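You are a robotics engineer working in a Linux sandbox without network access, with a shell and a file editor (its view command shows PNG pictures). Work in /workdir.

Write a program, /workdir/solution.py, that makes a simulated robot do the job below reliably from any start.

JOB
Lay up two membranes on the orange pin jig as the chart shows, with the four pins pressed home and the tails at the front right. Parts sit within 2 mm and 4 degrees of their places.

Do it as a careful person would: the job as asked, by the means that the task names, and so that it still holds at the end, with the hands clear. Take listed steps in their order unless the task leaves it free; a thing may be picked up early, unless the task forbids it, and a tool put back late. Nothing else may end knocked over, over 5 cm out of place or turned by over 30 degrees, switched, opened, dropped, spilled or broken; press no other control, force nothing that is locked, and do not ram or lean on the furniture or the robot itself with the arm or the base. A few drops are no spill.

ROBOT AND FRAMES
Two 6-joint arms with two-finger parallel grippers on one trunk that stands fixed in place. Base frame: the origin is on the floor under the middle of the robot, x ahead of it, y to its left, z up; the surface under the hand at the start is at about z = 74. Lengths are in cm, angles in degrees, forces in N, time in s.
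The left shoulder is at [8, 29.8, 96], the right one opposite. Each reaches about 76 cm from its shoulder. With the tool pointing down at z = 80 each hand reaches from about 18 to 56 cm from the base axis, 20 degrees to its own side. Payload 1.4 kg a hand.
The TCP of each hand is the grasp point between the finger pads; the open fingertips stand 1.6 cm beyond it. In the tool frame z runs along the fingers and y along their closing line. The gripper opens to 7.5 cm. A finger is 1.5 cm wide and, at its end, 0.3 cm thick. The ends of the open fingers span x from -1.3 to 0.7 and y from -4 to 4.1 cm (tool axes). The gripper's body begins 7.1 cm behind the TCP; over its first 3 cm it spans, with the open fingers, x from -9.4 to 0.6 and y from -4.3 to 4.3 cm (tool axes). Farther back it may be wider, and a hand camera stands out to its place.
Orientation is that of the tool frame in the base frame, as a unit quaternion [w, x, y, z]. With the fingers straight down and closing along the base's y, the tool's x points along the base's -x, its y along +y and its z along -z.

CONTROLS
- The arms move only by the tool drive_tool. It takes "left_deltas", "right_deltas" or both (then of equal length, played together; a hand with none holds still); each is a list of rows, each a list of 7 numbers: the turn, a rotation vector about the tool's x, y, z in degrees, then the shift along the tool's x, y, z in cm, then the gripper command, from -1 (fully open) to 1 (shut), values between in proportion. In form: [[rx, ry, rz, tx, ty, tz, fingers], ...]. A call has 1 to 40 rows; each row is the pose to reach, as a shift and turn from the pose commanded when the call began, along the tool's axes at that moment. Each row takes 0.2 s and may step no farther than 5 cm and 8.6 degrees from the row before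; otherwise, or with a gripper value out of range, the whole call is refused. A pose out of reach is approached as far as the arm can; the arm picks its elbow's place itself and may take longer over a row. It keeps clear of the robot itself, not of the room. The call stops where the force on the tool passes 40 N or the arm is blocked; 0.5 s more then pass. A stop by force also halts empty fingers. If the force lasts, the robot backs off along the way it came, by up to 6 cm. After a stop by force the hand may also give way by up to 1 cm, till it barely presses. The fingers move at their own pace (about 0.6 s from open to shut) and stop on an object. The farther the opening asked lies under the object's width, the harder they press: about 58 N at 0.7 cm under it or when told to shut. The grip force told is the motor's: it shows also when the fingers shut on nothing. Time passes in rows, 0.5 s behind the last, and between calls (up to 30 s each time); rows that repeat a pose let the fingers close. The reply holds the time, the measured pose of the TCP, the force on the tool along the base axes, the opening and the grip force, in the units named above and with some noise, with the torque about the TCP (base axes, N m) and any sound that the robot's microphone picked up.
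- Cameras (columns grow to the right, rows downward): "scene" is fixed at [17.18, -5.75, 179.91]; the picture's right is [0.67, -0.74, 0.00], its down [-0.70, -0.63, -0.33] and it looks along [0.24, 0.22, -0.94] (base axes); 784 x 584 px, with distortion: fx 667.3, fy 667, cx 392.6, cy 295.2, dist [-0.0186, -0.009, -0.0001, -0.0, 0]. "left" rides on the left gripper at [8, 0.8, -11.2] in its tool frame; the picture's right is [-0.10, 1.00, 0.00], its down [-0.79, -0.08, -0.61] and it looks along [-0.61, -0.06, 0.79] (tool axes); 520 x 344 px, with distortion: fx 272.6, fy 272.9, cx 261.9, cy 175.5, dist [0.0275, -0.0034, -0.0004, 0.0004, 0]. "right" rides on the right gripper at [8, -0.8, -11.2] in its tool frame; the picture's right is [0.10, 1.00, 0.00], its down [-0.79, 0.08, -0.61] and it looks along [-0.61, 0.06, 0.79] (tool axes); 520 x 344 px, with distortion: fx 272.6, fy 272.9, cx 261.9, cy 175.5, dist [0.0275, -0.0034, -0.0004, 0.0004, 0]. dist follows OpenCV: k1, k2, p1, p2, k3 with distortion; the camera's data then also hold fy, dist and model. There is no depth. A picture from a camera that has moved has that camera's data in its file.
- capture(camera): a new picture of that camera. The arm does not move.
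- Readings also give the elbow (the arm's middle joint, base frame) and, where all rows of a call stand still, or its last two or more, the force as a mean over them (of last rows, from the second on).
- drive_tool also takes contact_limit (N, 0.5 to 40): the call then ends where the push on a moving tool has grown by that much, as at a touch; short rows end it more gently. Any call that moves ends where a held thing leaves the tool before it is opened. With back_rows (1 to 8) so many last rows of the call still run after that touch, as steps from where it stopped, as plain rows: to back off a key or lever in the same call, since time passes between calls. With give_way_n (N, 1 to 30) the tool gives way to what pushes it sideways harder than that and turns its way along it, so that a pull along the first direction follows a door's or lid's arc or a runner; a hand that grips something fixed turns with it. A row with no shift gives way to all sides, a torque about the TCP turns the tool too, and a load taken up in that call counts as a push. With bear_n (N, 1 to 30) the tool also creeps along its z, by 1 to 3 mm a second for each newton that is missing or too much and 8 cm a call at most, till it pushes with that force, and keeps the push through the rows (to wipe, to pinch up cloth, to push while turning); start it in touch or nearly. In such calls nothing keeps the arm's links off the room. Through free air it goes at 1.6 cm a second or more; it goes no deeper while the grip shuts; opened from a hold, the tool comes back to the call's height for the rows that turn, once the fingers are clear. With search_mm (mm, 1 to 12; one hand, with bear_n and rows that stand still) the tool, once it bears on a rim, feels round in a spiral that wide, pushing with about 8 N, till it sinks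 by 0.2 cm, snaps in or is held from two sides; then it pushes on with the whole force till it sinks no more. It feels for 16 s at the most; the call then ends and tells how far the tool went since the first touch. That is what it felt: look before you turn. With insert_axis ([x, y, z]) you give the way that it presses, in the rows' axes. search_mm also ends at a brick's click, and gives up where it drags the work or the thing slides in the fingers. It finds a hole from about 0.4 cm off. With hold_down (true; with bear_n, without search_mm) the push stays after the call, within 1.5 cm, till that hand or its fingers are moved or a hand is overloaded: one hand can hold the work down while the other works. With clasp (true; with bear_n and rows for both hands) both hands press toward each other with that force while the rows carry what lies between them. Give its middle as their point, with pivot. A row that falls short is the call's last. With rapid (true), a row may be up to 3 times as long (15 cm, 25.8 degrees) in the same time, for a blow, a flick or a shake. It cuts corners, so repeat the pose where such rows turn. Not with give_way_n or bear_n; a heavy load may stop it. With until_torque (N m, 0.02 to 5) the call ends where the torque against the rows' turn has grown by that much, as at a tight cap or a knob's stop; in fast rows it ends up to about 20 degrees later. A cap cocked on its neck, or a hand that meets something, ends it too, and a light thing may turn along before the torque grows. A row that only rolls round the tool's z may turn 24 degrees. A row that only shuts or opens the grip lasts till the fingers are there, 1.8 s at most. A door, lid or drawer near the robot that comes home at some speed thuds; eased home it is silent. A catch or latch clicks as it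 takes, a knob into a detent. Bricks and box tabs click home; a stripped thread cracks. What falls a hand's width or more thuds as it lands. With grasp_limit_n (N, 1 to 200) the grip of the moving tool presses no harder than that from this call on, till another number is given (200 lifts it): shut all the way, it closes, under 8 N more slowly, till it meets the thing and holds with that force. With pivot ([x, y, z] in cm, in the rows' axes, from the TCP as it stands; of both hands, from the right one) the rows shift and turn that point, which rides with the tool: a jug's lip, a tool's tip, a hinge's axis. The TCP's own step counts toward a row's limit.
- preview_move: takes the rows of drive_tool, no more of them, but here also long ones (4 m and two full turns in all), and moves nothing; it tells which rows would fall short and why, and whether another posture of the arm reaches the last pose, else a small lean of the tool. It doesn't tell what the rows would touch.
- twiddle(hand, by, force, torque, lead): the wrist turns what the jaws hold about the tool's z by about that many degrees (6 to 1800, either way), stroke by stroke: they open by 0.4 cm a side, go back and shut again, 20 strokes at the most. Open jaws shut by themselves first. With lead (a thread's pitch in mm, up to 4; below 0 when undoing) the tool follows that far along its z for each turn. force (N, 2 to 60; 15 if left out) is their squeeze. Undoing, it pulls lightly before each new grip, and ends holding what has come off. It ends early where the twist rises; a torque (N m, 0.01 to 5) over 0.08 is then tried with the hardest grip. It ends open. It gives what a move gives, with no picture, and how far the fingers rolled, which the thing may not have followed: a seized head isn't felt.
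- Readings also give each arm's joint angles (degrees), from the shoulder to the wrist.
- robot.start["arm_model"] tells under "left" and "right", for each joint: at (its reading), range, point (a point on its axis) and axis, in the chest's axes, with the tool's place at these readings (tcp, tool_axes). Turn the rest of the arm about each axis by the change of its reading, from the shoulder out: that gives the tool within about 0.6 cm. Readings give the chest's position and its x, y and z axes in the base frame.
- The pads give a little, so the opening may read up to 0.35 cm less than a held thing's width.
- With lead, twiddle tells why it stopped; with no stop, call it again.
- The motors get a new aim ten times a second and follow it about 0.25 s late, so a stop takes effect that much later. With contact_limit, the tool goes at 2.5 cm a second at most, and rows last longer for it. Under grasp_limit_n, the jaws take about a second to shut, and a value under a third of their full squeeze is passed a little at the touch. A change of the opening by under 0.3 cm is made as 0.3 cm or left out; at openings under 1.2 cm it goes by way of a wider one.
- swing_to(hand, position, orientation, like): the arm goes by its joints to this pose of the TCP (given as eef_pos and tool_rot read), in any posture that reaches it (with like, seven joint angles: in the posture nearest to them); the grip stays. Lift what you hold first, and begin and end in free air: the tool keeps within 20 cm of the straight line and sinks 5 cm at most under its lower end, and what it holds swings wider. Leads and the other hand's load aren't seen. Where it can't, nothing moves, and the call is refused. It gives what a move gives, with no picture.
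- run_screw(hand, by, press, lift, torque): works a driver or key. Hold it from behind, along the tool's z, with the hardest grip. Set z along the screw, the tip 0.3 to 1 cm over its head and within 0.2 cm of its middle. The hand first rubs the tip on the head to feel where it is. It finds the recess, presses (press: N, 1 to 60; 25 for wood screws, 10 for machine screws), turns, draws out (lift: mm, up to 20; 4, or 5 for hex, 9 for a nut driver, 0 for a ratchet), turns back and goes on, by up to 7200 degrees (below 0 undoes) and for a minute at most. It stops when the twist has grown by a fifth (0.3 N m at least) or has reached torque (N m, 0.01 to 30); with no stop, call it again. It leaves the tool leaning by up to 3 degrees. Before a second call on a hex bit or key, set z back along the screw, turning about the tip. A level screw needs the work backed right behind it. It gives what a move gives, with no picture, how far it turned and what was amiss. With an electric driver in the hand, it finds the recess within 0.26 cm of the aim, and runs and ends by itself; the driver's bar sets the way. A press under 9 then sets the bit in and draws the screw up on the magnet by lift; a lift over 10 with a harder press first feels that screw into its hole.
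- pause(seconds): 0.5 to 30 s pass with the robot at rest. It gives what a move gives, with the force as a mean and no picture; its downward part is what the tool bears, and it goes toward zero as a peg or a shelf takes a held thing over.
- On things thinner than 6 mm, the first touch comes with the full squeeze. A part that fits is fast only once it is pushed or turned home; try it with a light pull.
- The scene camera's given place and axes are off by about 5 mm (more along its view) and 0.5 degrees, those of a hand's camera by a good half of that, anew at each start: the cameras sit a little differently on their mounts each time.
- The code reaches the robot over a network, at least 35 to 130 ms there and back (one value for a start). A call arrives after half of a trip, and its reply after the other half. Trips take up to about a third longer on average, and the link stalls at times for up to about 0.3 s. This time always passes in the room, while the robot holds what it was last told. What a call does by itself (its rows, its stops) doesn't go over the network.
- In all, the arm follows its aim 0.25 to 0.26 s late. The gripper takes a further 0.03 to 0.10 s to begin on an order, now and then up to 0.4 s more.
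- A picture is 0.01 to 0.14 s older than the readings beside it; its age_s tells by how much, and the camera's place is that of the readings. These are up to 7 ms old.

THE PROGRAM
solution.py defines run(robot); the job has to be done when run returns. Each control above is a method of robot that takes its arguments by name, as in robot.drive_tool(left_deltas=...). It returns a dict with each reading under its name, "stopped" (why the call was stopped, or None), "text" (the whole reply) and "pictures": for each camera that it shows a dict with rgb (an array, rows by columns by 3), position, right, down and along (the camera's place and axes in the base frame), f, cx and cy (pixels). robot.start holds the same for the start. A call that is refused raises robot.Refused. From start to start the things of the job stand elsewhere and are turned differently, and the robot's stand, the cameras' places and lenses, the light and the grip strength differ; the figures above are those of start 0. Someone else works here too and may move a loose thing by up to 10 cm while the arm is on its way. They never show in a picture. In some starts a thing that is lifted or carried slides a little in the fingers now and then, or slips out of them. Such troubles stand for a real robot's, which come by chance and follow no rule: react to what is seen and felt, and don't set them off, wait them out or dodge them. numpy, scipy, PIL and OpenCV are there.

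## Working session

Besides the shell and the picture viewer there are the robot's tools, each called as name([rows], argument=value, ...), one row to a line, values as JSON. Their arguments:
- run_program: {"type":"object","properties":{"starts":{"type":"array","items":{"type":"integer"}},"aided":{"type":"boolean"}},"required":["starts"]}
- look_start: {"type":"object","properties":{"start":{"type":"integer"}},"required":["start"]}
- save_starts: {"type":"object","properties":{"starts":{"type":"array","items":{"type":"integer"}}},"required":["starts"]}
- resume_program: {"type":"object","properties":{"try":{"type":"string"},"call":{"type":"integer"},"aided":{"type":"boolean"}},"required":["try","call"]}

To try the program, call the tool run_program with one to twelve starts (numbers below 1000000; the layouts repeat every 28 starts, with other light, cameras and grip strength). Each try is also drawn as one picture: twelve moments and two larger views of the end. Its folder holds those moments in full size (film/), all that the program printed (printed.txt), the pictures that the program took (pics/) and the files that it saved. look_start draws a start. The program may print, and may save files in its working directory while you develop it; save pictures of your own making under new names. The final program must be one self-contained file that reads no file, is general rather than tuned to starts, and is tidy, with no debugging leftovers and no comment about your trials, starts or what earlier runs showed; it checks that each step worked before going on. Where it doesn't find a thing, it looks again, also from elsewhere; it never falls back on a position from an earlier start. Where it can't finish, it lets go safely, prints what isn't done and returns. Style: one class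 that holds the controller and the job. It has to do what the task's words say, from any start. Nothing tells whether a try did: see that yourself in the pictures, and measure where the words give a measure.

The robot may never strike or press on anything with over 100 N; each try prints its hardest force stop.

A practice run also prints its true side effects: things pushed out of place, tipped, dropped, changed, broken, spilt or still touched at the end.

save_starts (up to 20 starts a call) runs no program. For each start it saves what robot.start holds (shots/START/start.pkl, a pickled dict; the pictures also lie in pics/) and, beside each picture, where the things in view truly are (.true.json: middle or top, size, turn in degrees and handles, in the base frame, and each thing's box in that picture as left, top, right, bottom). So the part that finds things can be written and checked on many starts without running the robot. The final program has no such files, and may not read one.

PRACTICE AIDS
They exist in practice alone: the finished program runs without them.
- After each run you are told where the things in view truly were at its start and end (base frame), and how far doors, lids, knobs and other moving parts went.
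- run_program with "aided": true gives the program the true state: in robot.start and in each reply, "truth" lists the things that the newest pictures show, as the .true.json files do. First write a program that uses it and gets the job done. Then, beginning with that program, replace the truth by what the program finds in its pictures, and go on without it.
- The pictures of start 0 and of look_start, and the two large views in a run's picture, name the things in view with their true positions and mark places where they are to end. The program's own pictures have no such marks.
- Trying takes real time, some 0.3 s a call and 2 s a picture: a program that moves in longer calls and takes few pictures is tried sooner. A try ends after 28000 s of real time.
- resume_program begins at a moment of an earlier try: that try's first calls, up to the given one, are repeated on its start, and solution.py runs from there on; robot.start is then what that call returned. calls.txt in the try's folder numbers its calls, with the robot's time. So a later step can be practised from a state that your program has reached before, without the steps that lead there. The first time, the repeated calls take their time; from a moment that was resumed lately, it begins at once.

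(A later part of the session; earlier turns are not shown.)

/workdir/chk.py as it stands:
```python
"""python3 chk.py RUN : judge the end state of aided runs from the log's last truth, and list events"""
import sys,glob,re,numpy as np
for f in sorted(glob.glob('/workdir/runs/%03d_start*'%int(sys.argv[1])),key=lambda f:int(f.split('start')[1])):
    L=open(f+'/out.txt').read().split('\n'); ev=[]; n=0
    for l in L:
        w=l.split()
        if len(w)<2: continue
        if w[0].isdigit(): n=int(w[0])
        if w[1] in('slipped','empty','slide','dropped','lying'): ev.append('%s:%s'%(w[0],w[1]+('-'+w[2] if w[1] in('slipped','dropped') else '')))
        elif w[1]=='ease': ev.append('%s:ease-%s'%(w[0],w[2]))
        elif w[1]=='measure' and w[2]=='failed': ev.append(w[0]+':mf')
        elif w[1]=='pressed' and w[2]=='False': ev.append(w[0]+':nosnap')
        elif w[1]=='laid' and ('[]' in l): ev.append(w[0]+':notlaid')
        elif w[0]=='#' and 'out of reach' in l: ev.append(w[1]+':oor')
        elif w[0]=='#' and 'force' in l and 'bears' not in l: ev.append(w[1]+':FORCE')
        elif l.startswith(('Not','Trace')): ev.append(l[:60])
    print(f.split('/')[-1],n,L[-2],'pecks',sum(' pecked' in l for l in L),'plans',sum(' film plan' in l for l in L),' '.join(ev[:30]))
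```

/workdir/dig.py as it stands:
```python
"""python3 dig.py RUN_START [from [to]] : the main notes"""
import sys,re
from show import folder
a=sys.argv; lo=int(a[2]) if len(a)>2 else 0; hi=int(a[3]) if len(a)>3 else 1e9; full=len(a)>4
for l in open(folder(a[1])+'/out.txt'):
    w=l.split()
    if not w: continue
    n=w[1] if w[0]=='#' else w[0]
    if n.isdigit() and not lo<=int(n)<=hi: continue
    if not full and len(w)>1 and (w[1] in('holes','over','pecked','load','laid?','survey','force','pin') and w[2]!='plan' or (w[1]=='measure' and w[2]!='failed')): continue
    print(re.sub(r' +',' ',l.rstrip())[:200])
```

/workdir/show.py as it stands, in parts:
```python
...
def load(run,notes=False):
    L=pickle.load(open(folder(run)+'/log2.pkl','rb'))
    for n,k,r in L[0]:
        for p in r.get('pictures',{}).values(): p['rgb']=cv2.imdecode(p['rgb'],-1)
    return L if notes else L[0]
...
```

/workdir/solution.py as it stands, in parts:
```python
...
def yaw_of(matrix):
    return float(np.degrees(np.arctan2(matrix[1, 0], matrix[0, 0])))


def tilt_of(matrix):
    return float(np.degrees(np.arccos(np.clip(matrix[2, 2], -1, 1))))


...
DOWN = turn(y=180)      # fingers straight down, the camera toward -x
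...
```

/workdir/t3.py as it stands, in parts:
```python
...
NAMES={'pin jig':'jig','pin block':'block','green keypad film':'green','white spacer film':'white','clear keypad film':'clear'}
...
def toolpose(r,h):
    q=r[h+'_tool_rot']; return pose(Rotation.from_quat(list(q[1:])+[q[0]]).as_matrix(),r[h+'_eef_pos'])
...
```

```bash
cd /workdir && python3 chk.py 32; python3 dig.py 32_3 150 | grep -v "# " | cut -c1-160| head -30;  python3 dig.py 32_27 0 130 | grep "pressed\|#" | cut -c1-160; python3 dig.py 32_27 270 | cut -c1-160 | head -70
```

```text
032_start3 208 cpu 76 pecks 7 plans 2 7:oor 8:oor 160:dropped-green 161:slipped-green 179:dropped-green 180:slipped-green 183:mf 185:mf 187:mf Not finished: could not find: green
032_start8 336 cpu 49 pecks 6 plans 10 140:dropped-green 141:slipped-green 159:dropped-green 160:slipped-green 178:dropped-white 179:slipped-white 220:dropped-white 221:slipped-white 264:dropped-clear 265:slipped-clear 306:dropped-clear 307:slipped-clear
032_start26 447 cpu 168 pecks 5 plans 15 139:dropped-green 140:slipped-green 187:dropped-green 188:slipped-green 200:empty 215:empty 221:slide 241:empty 256:empty 263:slide 286:slipped-green 331:dropped-white 332:slipped-white 380:dropped-white 381:slipped-white 397:dropped-clear 398:slipped-clear 443:dropped-clear 444:slipped-clear
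032_start27 433 cpu 155 pecks 8 plans 15 153:dropped-green 154:slipped-green 183:ease-rest 222:dropped-green 223:slipped-green 244:dropped-white 245:slipped-white 256:empty 271:empty 278:slide 300:empty 316:empty 322:slide 344:empty 365:slipped-white 378:slipped-white 391:slipped-white 404:slipped-white 417:slipped-white 430:slipped-white Not finished: a white film could not be laid
150 approached 3 -0.03 0.12 [ 0.02 -0.04 0.06] False [0.1, 0.5, 2.1]
160 dropped green [47.1 8.71 76.97]
161 slipped green 0.0 [47.05 8.83 77.87]
164 laid green fit 0.94 [ 0.04 -0.06 -0.04]
164 film plan green right 0 (2.5, 0.85, 180, 10, 0, False) False 2.0
172 approached 2 0.09 0.02 [-0.24 -0.19 0.02] False [0.0, 0.5, 1.8]
179 dropped green [40.95 2.86 79.64]
180 slipped green 0.0 [40.83 -0.24 80.27]
183 measure failed right green (np.float64(0.27450980392156865), np.int64(42))
185 measure failed right green (np.float64(0.38345864661654133), np.int64(51))
187 measure failed right green (np.float64(0.49333333333333335), np.int64(111))
Not finished: could not find: green
cpu 76
 # 58 drive_tool ['the left tool went since the first touch: [0.02, -0.02, -0.64]', 'heard: snap', 'stopped in row 10 (left hand): it sank and bears again, or i
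59 pressed True [ 0.02 0.07 -1.1 ]
 # 83 drive_tool ['the left tool went since the first touch: [0.01, -0.01, -0.63]', 'heard: snap', 'stopped in row 10 (left hand): it sank and bears again, or i
84 pressed True [-0.01 -0.01 -1.04]
 # 110 drive_tool ['the left tool went since the first touch: [0.01, 0.0, -0.6]', 'heard: snap', 'stopped in row 10 (left hand): it sank and bears again, or is 
111 pressed True [ 0.01 0.01 -1.03]
271 empty grip 0.0
278 slide [-6.28 -3.09] 1.0 1.0 2
278 stroke white left [ 1.5 -1.9 1.9] [-6.28 -3.09] 0.2
287 approached 3 -0.19 0.15 [0.26 0.21 0.05] False [2.2, -0.5, 0.5]
291 pull [-2.05 -0.6 -0.22] -2.8
291 film plan white left 1 (0, -0.12, 180, 0, 0, True) True 1.0
298 approached 2 0.01 0.03 [-0.38 0.17 -0.18] False [-1.9, -1.0, 2.6]
300 empty grip 0.1
306 film plan white left 1 (0, -0.1, 180, 0, 0, True) True 1.0
314 approached 3 -0.02 0.07 [ 0.45 -0.02 -0.21] False [4.4, 0.3, 2.8]
316 empty grip 0.0
322 slide [-6.5 2.6] 1.0 1.0 2
322 stroke white left [ 1.5 -1.9 1.9] [-6.5 2.6] 0.2
331 approached 3 -0.10 0.05 [ 0.08 -0.08 -0.05] False [0.4, -0.1, 0.2]
335 pull [-2.34 1.06 -0.21] -17.0
335 film plan white left 1 (0, -0.08, 180, 0, 0, True) True 1.0
342 approached 2 0.11 0.12 [ 0.1 -0.12 -0.3 ] False [-0.2, -0.3, 1.7]
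344 empty grip 0.0
351 film plan white left 1 (0, -0.03, 180, 0, 0, True) True 1.0
361 approached 4 -0.10 0.26 [ 0.55 -0.03 -0.1 ] False [1.6, -1.1, -1.7]
365 slipped white 4.86 [49.47 25.11 78.63]
368 film plan white left 1 (0, 0.08, 180, 0, 0, True) True 1.0
374 approached 2 0.02 0.02 [ 0. 0.17 -0.16] False [-0.3, -0.1, 2.3]
378 slipped white 4.73 [49.7 24.93 78.3 ]
381 film plan white left 1 (0, -0.01, 180, 0, 0, True) True 1.0
387 approached 2 0.17 0.10 [ 0.05 0.43 -0.42] False [-0.5, 0.0, 2.3]
391 slipped white 4.61 [49.86 24.83 78.46]
394 film plan white left 1 (0, -0.01, 180, 0, 0, True) True 1.0
400 approached 2 -0.06 0.12 [ 0.34 0.45 -0.15] False [-0.1, 0.0, 2.0]
404 slipped white 4.57 [50.15 25.03 78.59]
407 film plan white left 1 (0, -0.01, 180, 0, 0, True) True 1.0
413 approached 2 0.15 0.04 [ 0.23 0.18 -0.26] False [0.3, -1.1, 1.7]
417 slipped white 4.58 [50.07 25.18 78.41]
420 film plan white left 1 (0, -0.01, 180, 0, 0, True) True 1.0
426 approached 2 -0.01 0.06 [ 0.25 0.28 -0.26] False [1.6, -0.3, 1.4]
430 slipped white 4.6 [49.65 25.3 78.61]
Not finished: a white film could not be laid
cpu 155
```

```bash
cd /workdir && python3 dig.py 32_27 0 50 | grep "pressed\|#" | cut -c1-160; python3 show.py 32_3 3 0.8 183 185 187 ; cp pics/a.png pics/b.png; python3 show.py 32_27 4 0.65 248 253 255 258 270 287 291 298 303 331 335 361 363 368 374 376; cp pics/a.png pics/c.png; python3 dig.py 32_26 186 300 | cut -c1-130 | head -40;  python3 show.py 32_26 4 0.65 191 196 198 203 213 218 230 233 239 254 272 276 282 284 289 295
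```

```text
187 dropped green [36.95 4.64 79.93]
188 slipped green 0.0 [36.98 4.26 80.48]
191 film plan green left 0 (0, 0.07, 0, 10, 5, True) True 4.5
198 approached 2 0.04 0.17 [-0.12 -0.28 0.2 ] False [0.8, 0.3, 1.0]
200 empty grip 4.76
207 film plan green left 0 (0, -0.14, 0, 10, 0, True) True 2.0
213 approached 2 0.20 0.10 [-0.11 -0.11 0.04] False [-0.3, -0.3, 2.3]
215 empty grip 0.0
221 slide [-3. -0.06] 1.0 2.0063824272486848 2
221 stroke green left [-0.29 1.61 1.85] [-3. -0.06] 1.1
228 approached 2 -0.02 0.09 [0.04 0.04 0.17] False [-5.9, 3.7, 1.9]
232 pull [-1.67 -0.16 0.23] 3.4
232 film plan green left 0 (0, 0.04, 0, 10, 5, True) True 4.5
239 approached 2 0.11 0.08 [ 0.17 -0.24 0.33] False [3.2, -2.4, 2.8]
241 empty grip 3.94
248 film plan green left 0 (-5, -0.14, 0, 0, 0, True) True 4.1
254 approached 2 0.11 0.05 [-0.17 -0.09 0.12] False [0.6, 0.4, 2.3]
256 empty grip 0.0
263 slide [-0.7 2.92] 1.0 1.8333333333333335 2
263 stroke green left [-1.5 -0. 1.9] [-0.7 2.92] 0.1
270 approached 2 -0.02 0.15 [-0.31 -0.53 -0.11] False [0.0, -1.0, 0.7]
274 pull [-0.56 1.71 0.01] 0.0
274 film plan green left 0 (0, 0.01, 0, 0, 0, True) True 1.0
281 approached 2 -0.02 0.12 [0.42 0.32 0.03] False [-2.2, 1.6, 0.9]
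 # 286 drive_tool ['stopped in row 1 (left hand): the held thing left the tool; the commanded pose is now the measured one']
286 slipped green 4.1 [38.08 6.23 79.08]
289 film plan green left 0 (0, 0.03, 0, 0, 0, True) True 1.0
295 approached 2 0.06 0.16 [0.04 0.25 0.36] False [1.6, -0.6, -0.2]
cpu 168
```

View /workdir/pics/b.png

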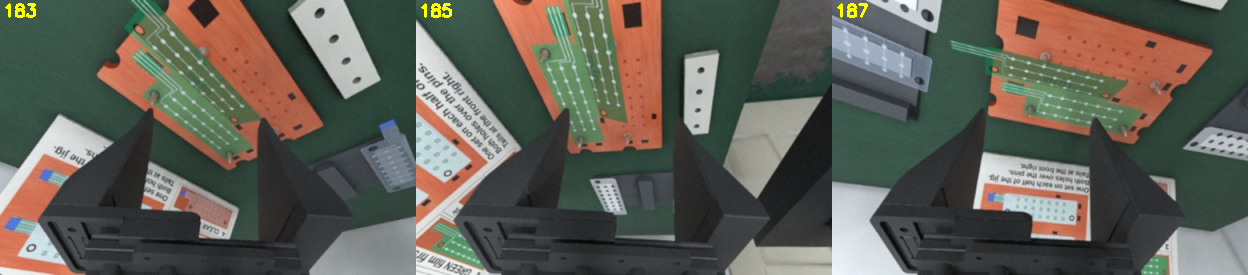

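View /workdir/pics/c.png

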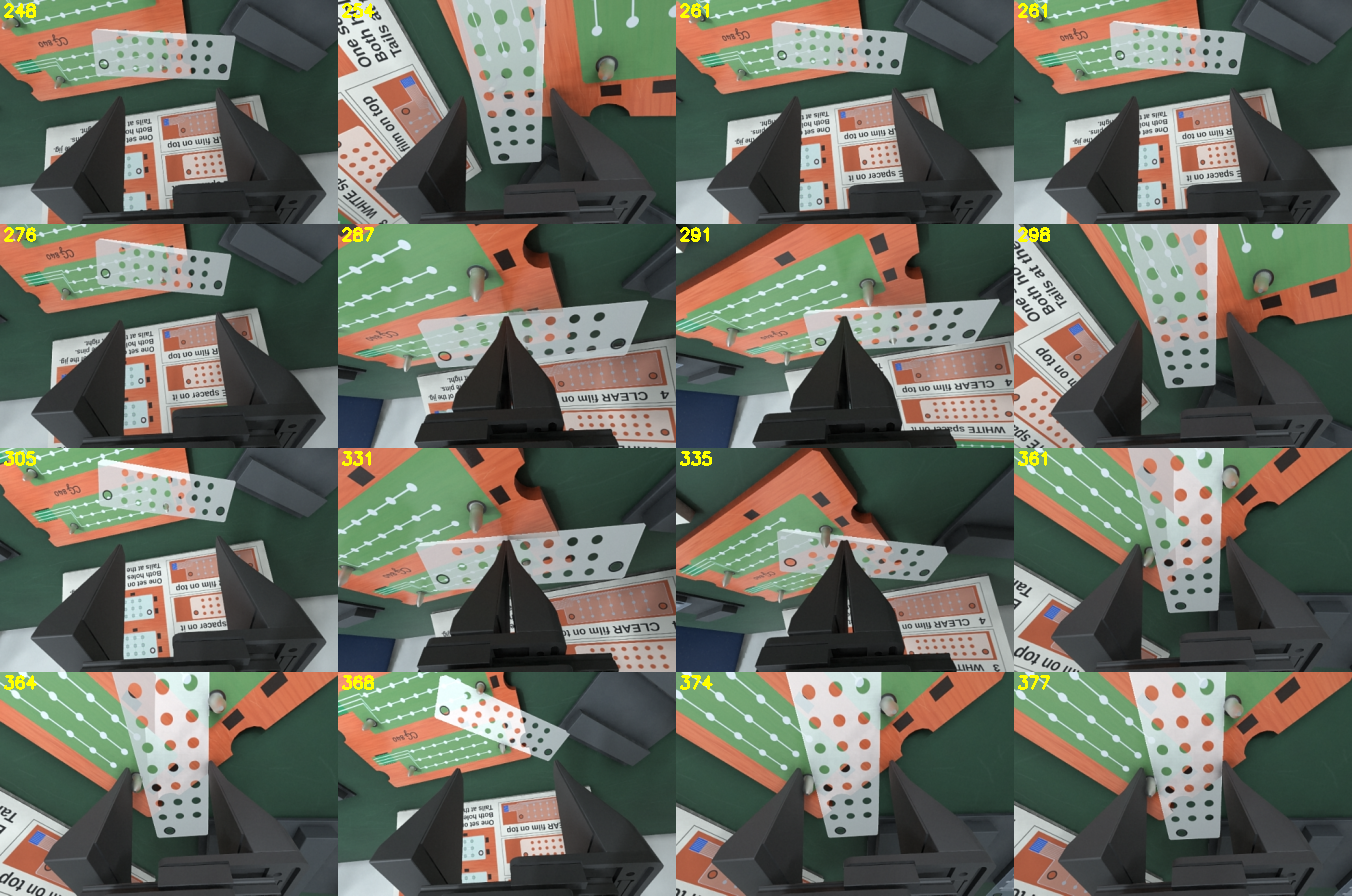

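View /workdir/pics/a.png

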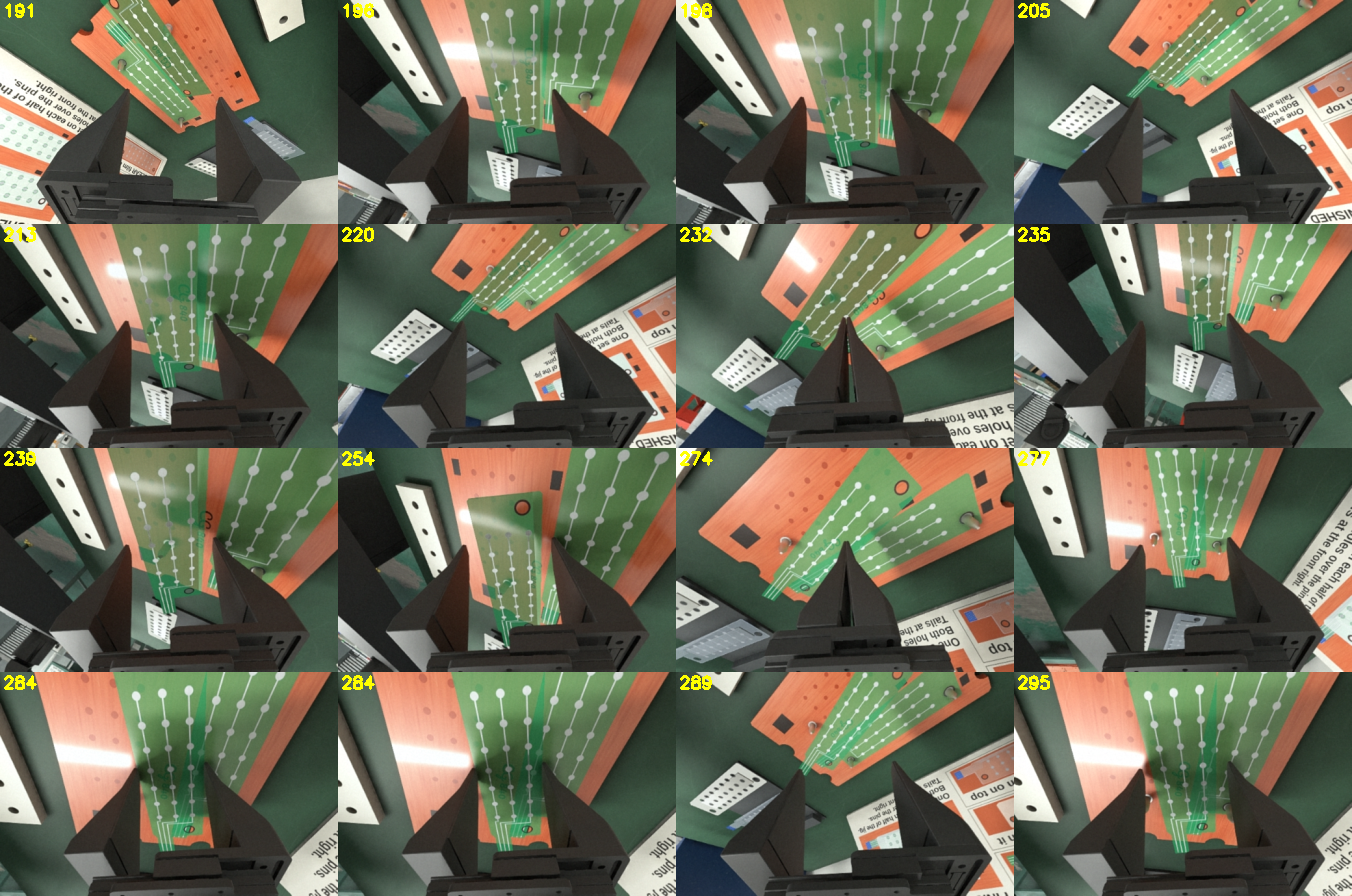

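```bash
cd /workdir && cat > t31.py <<'E'
from solution import *
from show import load
from t3 import toolpose,tpose,NAMES
import sys
L,N=load(sys.argv[1],True); kind=sys.argv[2]; lo,hi=map(int,sys.argv[3:5]); h=sys.argv[5]
last=None
for i in range(lo,hi):
    n,k,r=L[i]
    if n=='drive_tool' and ('bear_n' in k):
        T=toolpose(r,h); print('   ',i,'press',len(k[h+'_deltas']),T[:3,3],'tilt %.0f'%tilt_of(T@DOWN),'w',r[h+'_width'],r[h+'_force'],r['stopped'] or '')
    for j,m in enumerate(N[:-1]):
        if m[0]==i and m[1]=='measure':
            F=[f for kk,f in N[j+1][3] if kk==kind]; F0=[f for kk,f in m[3] if kk==kind]
            ch=[f for f in F if not any(np.allclose(f,g) for g in F0)]
            if ch:
                f=ch[0]; J=[f for kk,f in m[3] if kk=='jig'][0]; g=inv(J)@f
                T=r.get('truth'); T=T['things'] if isinstance(T,dict) else T or []
                t=[(x['centre'],x['foot_top_z'],x['yaw']) for x in T if NAMES.get(x['name'])==kind]
                t=min(t,key=lambda x:norm(np.array(x[0][:2])-f[:2,3]),default=None); tj=[(x['centre'][:2],x['yaw']) for x in T if x['name']=='pin jig']
                print(i,g[:3,3],'yaw %.0f'%yaw_of(g),'slope x %.0f y %.0f'%tuple(np.degrees(np.arcsin(g[2,:2]))),t,tj)
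E
python3 t31.py 32_27 white 245 365 left | cut -c1-190; python3 t31.py 32_26 green 188 296 left | cut -c1-190
```

```text
248 [-9.79  4.62  1.4 ] yaw -16 slope x 1 y 28 ([52.7, 23.9, 76.5], [75.0, 78.0], -105.0) [([48.5, 14.0], -90.0)]
250 [-10.39   4.64   2.  ] yaw -16 slope x 1 y 28 ([52.7, 23.9, 76.5], [75.0, 78.0], -105.0) [([48.5, 14.0], -90.0)]
252 [-10.37   4.49   1.92] yaw -16 slope x 1 y 27 ([52.7, 23.9, 76.5], [75.0, 78.0], -105.0) [([48.5, 14.0], -90.0)]
254 [-10.34   4.44   1.88] yaw -16 slope x 1 y 28 ([52.7, 23.9, 76.5], [75.0, 78.0], -105.0) [([48.5, 14.0], -90.0)]
    255 press 7 [51.97 24.4  78.98] tilt 30 w 6.89 [-3.1, 2.2, 8.3] 
    256 press 7 [52.26 24.39 78.58] tilt 31 w 0.0 [-5.2, 1.1, 8.8] 
261 [-9.71  4.77  1.44] yaw -18 slope x 1 y 28 ([52.8, 23.7, 76.6], [75.1, 78.1], -107.0) [([48.5, 14.0], -90.0)]
263 [-9.71  4.67  1.32] yaw -18 slope x 1 y 28 ([52.8, 23.7, 76.6], [75.1, 78.1], -107.0) [([48.5, 14.0], -90.0)]
265 [-10.23   4.67   1.94] yaw -18 slope x 1 y 28 ([52.8, 23.7, 76.6], [75.1, 78.1], -107.0) [([48.5, 14.0], -90.0)]
267 [-10.23   4.6    1.91] yaw -18 slope x 0 y 28 ([52.8, 23.7, 76.6], [75.1, 78.1], -107.0) [([48.5, 14.0], -90.0)]
269 [-10.2    4.55   1.91] yaw -19 slope x 1 y 28 ([52.8, 23.7, 76.6], [75.1, 78.1], -107.0) [([48.5, 14.0], -90.0)]
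    270 press 7 [52.01 24.46 79.  ] tilt 30 w 6.89 [-6.1, 1.4, 8.7] 
    271 press 7 [52.2  24.47 78.52] tilt 31 w 0.0 [-4.3, 0.4, 8.6] 
276 [-9.63  4.77  1.31] yaw -19 slope x 1 y 28 ([52.9, 23.6, 76.6], [75.1, 78.1], -109.0) [([48.5, 14.0], -90.0)]
278 [-9.63  4.74  1.31] yaw -19 slope x 1 y 28 ([52.9, 23.6, 76.6], [75.1, 78.1], -109.0) [([48.5, 14.0], -90.0)]
281 [-9.46  4.73  1.65] yaw -20 slope x 1 y 28 ([52.9, 23.6, 76.6], [75.1, 78.1], -109.0) [([48.5, 14.0], -90.0)]
283 [-9.49  4.64  1.61] yaw -20 slope x 1 y 28 ([52.9, 23.6, 76.6], [75.1, 78.1], -109.0) [([48.5, 14.0], -90.0)]
285 [-9.62  4.66  1.61] yaw -20 slope x 1 y 28 ([52.9, 23.6, 76.6], [75.1, 78.1], -109.0) [([48.5, 14.0], -90.0)]
287 [-9.65  4.68  1.64] yaw -20 slope x 1 y 28 ([52.9, 23.6, 76.6], [75.1, 78.1], -109.0) [([48.5, 14.0], -90.0)]
    288 press 6 [50.11 23.02 77.44] tilt 30 w 0.0 [-0.7, 1.0, 8.2] 
    289 press 15 [47.12 20.57 77.08] tilt 37 w 0.0 [6.4, 3.1, 6.9] 
291 [-9.05  2.63  1.42] yaw -23 slope x 0 y 23 ([50.9, 23.3, 76.3], [75.1, 77.5], -112.0) [([47.8, 13.4], -88.0)]
294 [-9.74  2.77  1.61] yaw -22 slope x -0 y 23 ([50.9, 23.3, 76.3], [75.1, 77.5], -112.0) [([47.8, 13.4], -88.0)]
296 [-9.72  2.67  1.6 ] yaw -22 slope x -0 y 24 ([50.9, 23.3, 76.3], [75.1, 77.5], -112.0) [([47.8, 13.4], -88.0)]
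298 [-9.65  2.62  1.61] yaw -23 slope x -0 y 24 ([50.9, 23.3, 76.3], [75.1, 77.5], -112.0) [([47.8, 13.4], -88.0)]
    299 press 7 [50.24 23.97 78.71] tilt 26 w 6.95 [-6.7, -0.1, 8.7] 
    300 press 7 [50.36 24.   78.32] tilt 26 w 0.1 [-1.1, 1.2, 7.1] 
305 [-9.22  2.72  1.11] yaw -22 slope x -0 y 23 ([50.9, 23.3, 76.3], [75.1, 77.5], -112.0) [([47.8, 13.4], -88.0)]
306 [-9.22  2.72  1.11] yaw -22 slope x -0 y 23 ([50.9, 23.3, 76.3], [75.1, 77.5], -112.0) [([47.8, 13.4], -88.0)]
308 [-9.67  2.83  1.72] yaw -22 slope x -0 y 23 ([50.9, 23.3, 76.3], [75.1, 77.5], -112.0) [([47.8, 13.4], -88.0)]
310 [-9.72  2.69  1.6 ] yaw -22 slope x -0 y 24 ([50.9, 23.3, 76.3], [75.1, 77.5], -112.0) [([47.8, 13.4], -88.0)]
312 [-9.67  2.65  1.6 ] yaw -22 slope x -0 y 24 ([50.9, 23.3, 76.3], [75.1, 77.5], -112.0) [([47.8, 13.4], -88.0)]
314 [-9.56  2.6   1.62] yaw -23 slope x -0 y 24 ([50.9, 23.3, 76.3], [75.1, 77.5], -112.0) [([47.8, 13.4], -88.0)]
    315 press 7 [50.24 23.92 78.77] tilt 27 w 6.89 [-1.9, 1.2, 8.0] 
    316 press 7 [50.26 23.87 78.32] tilt 27 w 0.0 [-1.3, 0.3, 7.0] 
321 [-9.17  2.7   1.11] yaw -22 slope x 0 y 24 ([50.9, 23.2, 76.3], [75.1, 77.5], -112.0) [([47.8, 13.4], -88.0)]
322 [-9.17  2.71  1.1 ] yaw -22 slope x 0 y 24 ([50.9, 23.2, 76.3], [75.1, 77.5], -112.0) [([47.8, 13.4], -88.0)]
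325 [-9.01  2.65  1.31] yaw -23 slope x 0 y 24 ([50.9, 23.2, 76.3], [75.1, 77.5], -112.0) [([47.8, 13.4], -88.0)]
327 [-8.94  2.6   1.3 ] yaw -23 slope x 0 y 23 ([50.9, 23.2, 76.3], [75.1, 77.5], -112.0) [([47.8, 13.4], -88.0)]
329 [-9.2   2.6   1.26] yaw -22 slope x 0 y 23 ([50.9, 23.2, 76.3], [75.1, 77.5], -112.0) [([47.8, 13.4], -88.0)]
331 [-9.21  2.64  1.27] yaw -22 slope x 0 y 23 ([50.9, 23.2, 76.3], [75.1, 77.5], -112.0) [([47.8, 13.4], -88.0)]
    332 press 6 [48.14 22.86 77.33] tilt 25 w 0.0 [-2.0, -0.6, 7.9] 
    333 press 15 [45.56 24.27 77.08] tilt 35 w 0.0 [5.8, -3.6, 6.5] 
335 [-10.27   0.3    1.06] yaw -41 slope x 0 y 17 ([48.6, 24.5, 76.1], [75.1, 77.0], -130.0) [([46.8, 14.0], -85.0)]
338 [-10.93   0.53   1.21] yaw -40 slope x 0 y 17 ([48.6, 24.5, 76.1], [75.1, 77.0], -130.0) [([46.8, 14.0], -85.0)]
340 [-10.91   0.44   1.13] yaw -40 slope x 0 y 17 ([48.6, 24.5, 76.1], [75.1, 77.0], -130.0) [([46.8, 14.0], -85.0)]
342 [-10.91   0.38   1.15] yaw -40 slope x -0 y 17 ([48.6, 24.5, 76.1], [75.1, 77.0], -130.0) [([46.8, 14.0], -85.0)]
    343 press 7 [48.44 25.27 78.25] tilt 21 w 6.98 [-2.1, 0.3, 9.7] 
    344 press 7 [48.22 25.31 77.84] tilt 20 w 0.0 [-2.5, 1.9, 8.9] 
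349 [-10.47   0.47   0.23] yaw -38 slope x 0 y 5 ([48.6, 24.5, 75.4], [75.0, 75.8], -127.0) [([46.9, 13.9], -85.0)]
351 [-10.48   0.42   0.17] yaw -38 slope x 1 y 5 ([48.6, 24.5, 75.4], [75.0, 75.8], -127.0) [([46.9, 13.9], -85.0)]
353 [-10.87   0.56   0.33] yaw -37 slope x 0 y 5 ([48.6, 24.5, 75.4], [75.0, 75.8], -127.0) [([46.9, 13.9], -85.0)]
355 [-10.86   0.49   0.32] yaw -37 slope x 0 y 4 ([48.6, 24.5, 75.4], [75.0, 75.8], -127.0) [([46.9, 13.9], -85.0)]
357 [-10.82   0.43   0.34] yaw -37 slope x 0 y 4 ([48.6, 24.5, 75.4], [75.1, 75.8], -127.0) [([46.9, 13.9], -85.0)]
359 [-10.76   0.39   0.38] yaw -37 slope x -0 y 5 ([48.6, 24.5, 75.5], [75.1, 75.9], -127.0) [([46.9, 13.9], -85.0)]
361 [-10.84   0.3    0.36] yaw -37 slope x 0 y 4 ([48.6, 24.5, 75.5], [75.1, 75.9], -127.0) [([46.9, 13.9], -85.0)]
    362 press 7 [48.9  24.86 77.31] tilt 8 w 6.91 [-4.0, 0.5, 6.8] 
    363 press 7 [48.89 24.83 77.3 ] tilt 8 w 6.28 [0.5, 0.5, 6.8] 
191 [ 4.78 -0.72  1.21] yaw -1 slope x 0 y -23 ([37.6, 2.4, 76.4], [75.3, 77.5], -91.0) [([38.5, 9.0], -90.0)]
194 [ 4.54 -1.27  1.55] yaw -1 slope x -1 y -24 ([37.6, 2.4, 76.4], [75.3, 77.5], -91.0) [([38.5, 9.0], -90.0)]
196 [ 4.7  -1.26  1.55] yaw -1 slope x -1 y -24 ([37.6, 2.4, 76.4], [75.3, 77.5], -91.0) [([38.5, 9.0], -90.0)]
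198 [ 4.74 -1.24  1.54] yaw -1 slope x -1 y -24 ([37.6, 2.4, 76.4], [75.3, 77.5], -91.0) [([38.5, 9.0], -90.0)]
    199 press 7 [38.1   5.03 78.3 ] tilt 23 w 7.16 [1.4, -0.7, 8.4] 
    200 press 7 [38.08  5.07 78.28] tilt 23 w 4.76 [5.2, -3.0, 7.8] 
205 [ 4.65 -0.55  1.25] yaw 0 slope x -0 y -22 ([38.0, 2.4, 76.3], [75.3, 77.4], -90.0) [([38.5, 9.0], -90.0)]
207 [ 4.52 -0.46  1.15] yaw 0 slope x -0 y -21 ([38.0, 2.4, 76.3], [75.3, 77.4], -90.0) [([38.5, 9.0], -90.0)]
209 [ 4.57 -0.91  1.53] yaw 1 slope x -1 y -22 ([38.0, 2.4, 76.3], [75.3, 77.4], -90.0) [([38.5, 9.0], -90.0)]
211 [ 4.8  -1.    1.56] yaw 0 slope x -1 y -22 ([38.0, 2.4, 76.3], [75.3, 77.4], -90.0) [([38.5, 9.0], -90.0)]
213 [ 4.85 -1.    1.57] yaw 0 slope x -1 y -22 ([38.0, 2.4, 76.3], [75.3, 77.4], -90.0) [([38.5, 9.0], -90.0)]
    214 press 7 [38.54  4.9  78.57] tilt 26 w 7.04 [0.7, -0.3, 8.0] 
    215 press 7 [38.24  4.92 78.32] tilt 27 w 0.0 [1.4, -0.4, 7.6] 
220 [ 4.59 -0.74  1.29] yaw 1 slope x -0 y -22 ([37.8, 2.5, 76.4], [75.3, 77.5], -89.0) [([38.5, 9.0], -90.0)]
221 [ 4.59 -0.74  1.27] yaw 1 slope x -0 y -22 ([37.8, 2.5, 76.4], [75.3, 77.5], -89.0) [([38.5, 9.0], -90.0)]
224 [ 4.74 -0.93  1.45] yaw 1 slope x 0 y -23 ([37.8, 2.5, 76.4], [75.3, 77.5], -89.0) [([38.5, 9.0], -90.0)]
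226 [ 4.84 -0.99  1.46] yaw 1 slope x -0 y -23 ([37.8, 2.5, 76.4], [75.3, 77.5], -89.0) [([38.5, 9.0], -90.0)]
228 [ 4.88 -1.02  1.48] yaw 1 slope x -0 y -23 ([37.8, 2.5, 76.4], [75.3, 77.5], -89.0) [([38.5, 9.0], -90.0)]
    229 press 6 [40.07  4.87 77.52] tilt 17 w 0.08 [-3.7, 2.9, 8.0] 
    230 press 7 [38.38  4.61 77.57] tilt 16 w 0.06 [8.0, -2.2, 1.6] 
232 [ 5.04 -2.7   1.71] yaw 5 slope x -0 y -30 ([36.3, 2.1, 76.6], [75.2, 78.0], -85.0) [([38.1, 8.9], -91.0)]
235 [ 4.97 -2.91  1.89] yaw 5 slope x -1 y -30 ([36.3, 2.1, 76.6], [75.2, 78.0], -85.0) [([38.1, 8.9], -91.0)]
237 [ 4.95 -2.75  1.9 ] yaw 5 slope x -1 y -30 ([36.3, 2.1, 76.6], [75.2, 78.0], -85.0) [([38.1, 8.9], -91.0)]
239 [ 4.99 -2.73  1.86] yaw 5 slope x -1 y -30 ([36.3, 2.1, 76.6], [75.2, 78.0], -85.0) [([38.1, 8.9], -91.0)]
    240 press 7 [36.79  4.64 78.75] tilt 29 w 6.96 [-3.9, 2.5, 6.6] 
    241 press 7 [36.5   4.7  78.78] tilt 29 w 3.94 [4.1, -3.3, 6.9] 
246 [ 4.91 -1.9   1.27] yaw 5 slope x -0 y -26 ([36.7, 2.2, 76.5], [75.2, 77.7], -84.0) [([38.1, 8.9], -91.0)]
248 [ 4.72 -1.87  1.18] yaw 6 slope x -0 y -26 ([36.7, 2.2, 76.5], [75.2, 77.7], -84.0) [([38.1, 8.9], -91.0)]
250 [ 4.7  -2.35  1.81] yaw 6 slope x -1 y -26 ([36.7, 2.2, 76.5], [75.2, 77.7], -84.0) [([38.1, 8.9], -91.0)]
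252 [ 5.   -2.39  1.76] yaw 6 slope x -1 y -27 ([36.7, 2.2, 76.5], [75.2, 77.7], -84.0) [([38.1, 8.9], -91.0)]
254 [ 5.03 -2.38  1.75] yaw 6 slope x -1 y -27 ([36.7, 2.2, 76.5], [75.2, 77.7], -84.0) [([38.1, 8.9], -91.0)]
    255 press 7 [36.85  9.35 78.87] tilt 29 w 7.08 [1.7, -1.2, 8.1] 
    256 press 7 [36.78  9.29 78.18] tilt 29 w 0.0 [0.9, -0.1, 7.6] 
261 [4.53 0.03 0.18] yaw 13 slope x -0 y 1 ([39.0, 2.6, 75.3], [75.2, 75.4], -76.0) [([38.1, 8.9], -91.0)]
263 [4.52 0.04 0.04] yaw 13 slope x -0 y 1 ([39.0, 2.6, 75.3], [75.2, 75.4], -76.0) [([38.1, 8.9], -91.0)]
266 [ 4.43 -0.01  0.19] yaw 14 slope x -0 y 1 ([39.0, 2.6, 75.3], [75.2, 75.4], -76.0) [([38.1, 8.9], -91.0)]
268 [ 4.55 -0.02  0.17] yaw 13 slope x -0 y 1 ([39.0, 2.6, 75.3], [75.2, 75.4], -76.0) [([38.1, 8.9], -91.0)]
270 [ 4.54 -0.01  0.25] yaw 14 slope x -0 y 1 ([39.0, 2.6, 75.3], [75.2, 75.4], -76.0) [([38.1, 8.9], -91.0)]
    271 press 6 [38.5   6.4  77.02] tilt 1 w 0.0 [-1.2, 1.7, 7.9] 
    272 press 7 [38.1   8.35 76.98] tilt 2 w 0.0 [4.2, -6.6, 8.5] 
274 [ 2.83 -0.57  0.26] yaw 14 slope x -0 y 1 ([38.6, 4.4, 75.3], [75.2, 75.4], -76.0) [([38.1, 8.9], -91.0)]
277 [ 2.67 -0.56  0.2 ] yaw 14 slope x -0 y 1 ([38.6, 4.4, 75.3], [75.2, 75.4], -76.0) [([38.1, 8.9], -91.0)]
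279 [ 2.61 -0.5   0.18] yaw 14 slope x -0 y 0 ([38.6, 4.4, 75.3], [75.2, 75.4], -76.0) [([38.1, 8.9], -91.0)]
281 [ 2.72 -0.54  0.17] yaw 14 slope x -0 y 0 ([38.6, 4.4, 75.3], [75.2, 75.4], -76.0) [([38.1, 8.9], -91.0)]
    282 press 7 [38.35  6.66 76.91] tilt 2 w 7.0 [2.1, -2.9, 7.7] 
    283 press 7 [38.54  6.7  76.87] tilt 2 w 5.52 [-1.9, 1.3, 8.8] 
289 [ 2.66 -0.22  0.03] yaw 14 slope x 0 y 1 ([38.7, 4.5, 75.3], [75.2, 75.4], -76.0) [([38.1, 8.9], -91.0)]
291 [ 2.65 -0.43  0.14] yaw 13 slope x -0 y 1 ([38.7, 4.5, 75.3], [75.2, 75.4], -76.0) [([38.1, 8.9], -91.0)]
293 [ 2.74 -0.45  0.19] yaw 13 slope x -0 y 1 ([38.7, 4.5, 75.3], [75.2, 75.4], -76.0) [([38.1, 8.9], -91.0)]
295 [ 2.79 -0.45  0.18] yaw 13 slope x -0 y 1 ([38.7, 4.5, 75.3], [75.2, 75.4], -76.0) [([38.1, 8.9], -91.0)]
```

```bash
cd /workdir; ls; wc -l p1_vision.py p2_arm.py p3_job.py devwrap.py stress.py; cat mk.sh mks.sh mkfinal.py
```

```text
__pycache__
base.py
bench.py
chk.py
core.py
dev.py
devwrap.py
dig.py
ed.py
exp1.py
exp2.py
final.py
kin.py
mk.sh
mkfinal.py
mks.sh
mock.py
mont.py
old
old2
old3
old4
p1_vision.py
p2_arm.py
p3_job.py
pics
rep.py
runs
shots
show.py
solution.py
start0
stress.py
sum.py
t1.py
t10.py
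t11.py
t12.py
t13.py
t14.py
t15.py
t16.py
t17.py
t18.py
t19.py
t2.py
t20.py
t21.py
t22.py
t23.py
t24.py
t25.pkl
t25.py
t26.py
t27.py
t28.py
t29.py
t3.py
t30.py
t31.py
t4.py
t5.py
t6.py
t7.py
t8.py
t9.py
vis0.py
vis1.py
  481 p1_vision.py
   92 p2_arm.py
  946 p3_job.py
   29 devwrap.py
   23 stress.py
 1571 total
cd /workdir; cat p1_vision.py p2_arm.py > core.py; cat p1_vision.py p2_arm.py p3_job.py devwrap.py > solution.py; python3 -c "import solution"
# sh mks.sh KINDS SEED LO HI
cd /workdir; sh mk.sh; sed "s/@KINDS@/$1/; s/@SEED@/$2/; s/@LO@/$3/; s/@HI@/$4/" stress.py >> solution.py; python3 -c "import solution"
import re
text=''.join(open(f).read() for f in ('p1_vision.py','p2_arm.py','p3_job.py'))
lines=[l for l in text.split('\n') if not re.match(r'\s*self\.note\(',l) and not l.endswith('# dev')]
open('final.py','w').write('\n'.join(lines))
print(len(lines),'lines; long:',[i+1 for i,l in enumerate(lines) if len(l)>120])
```

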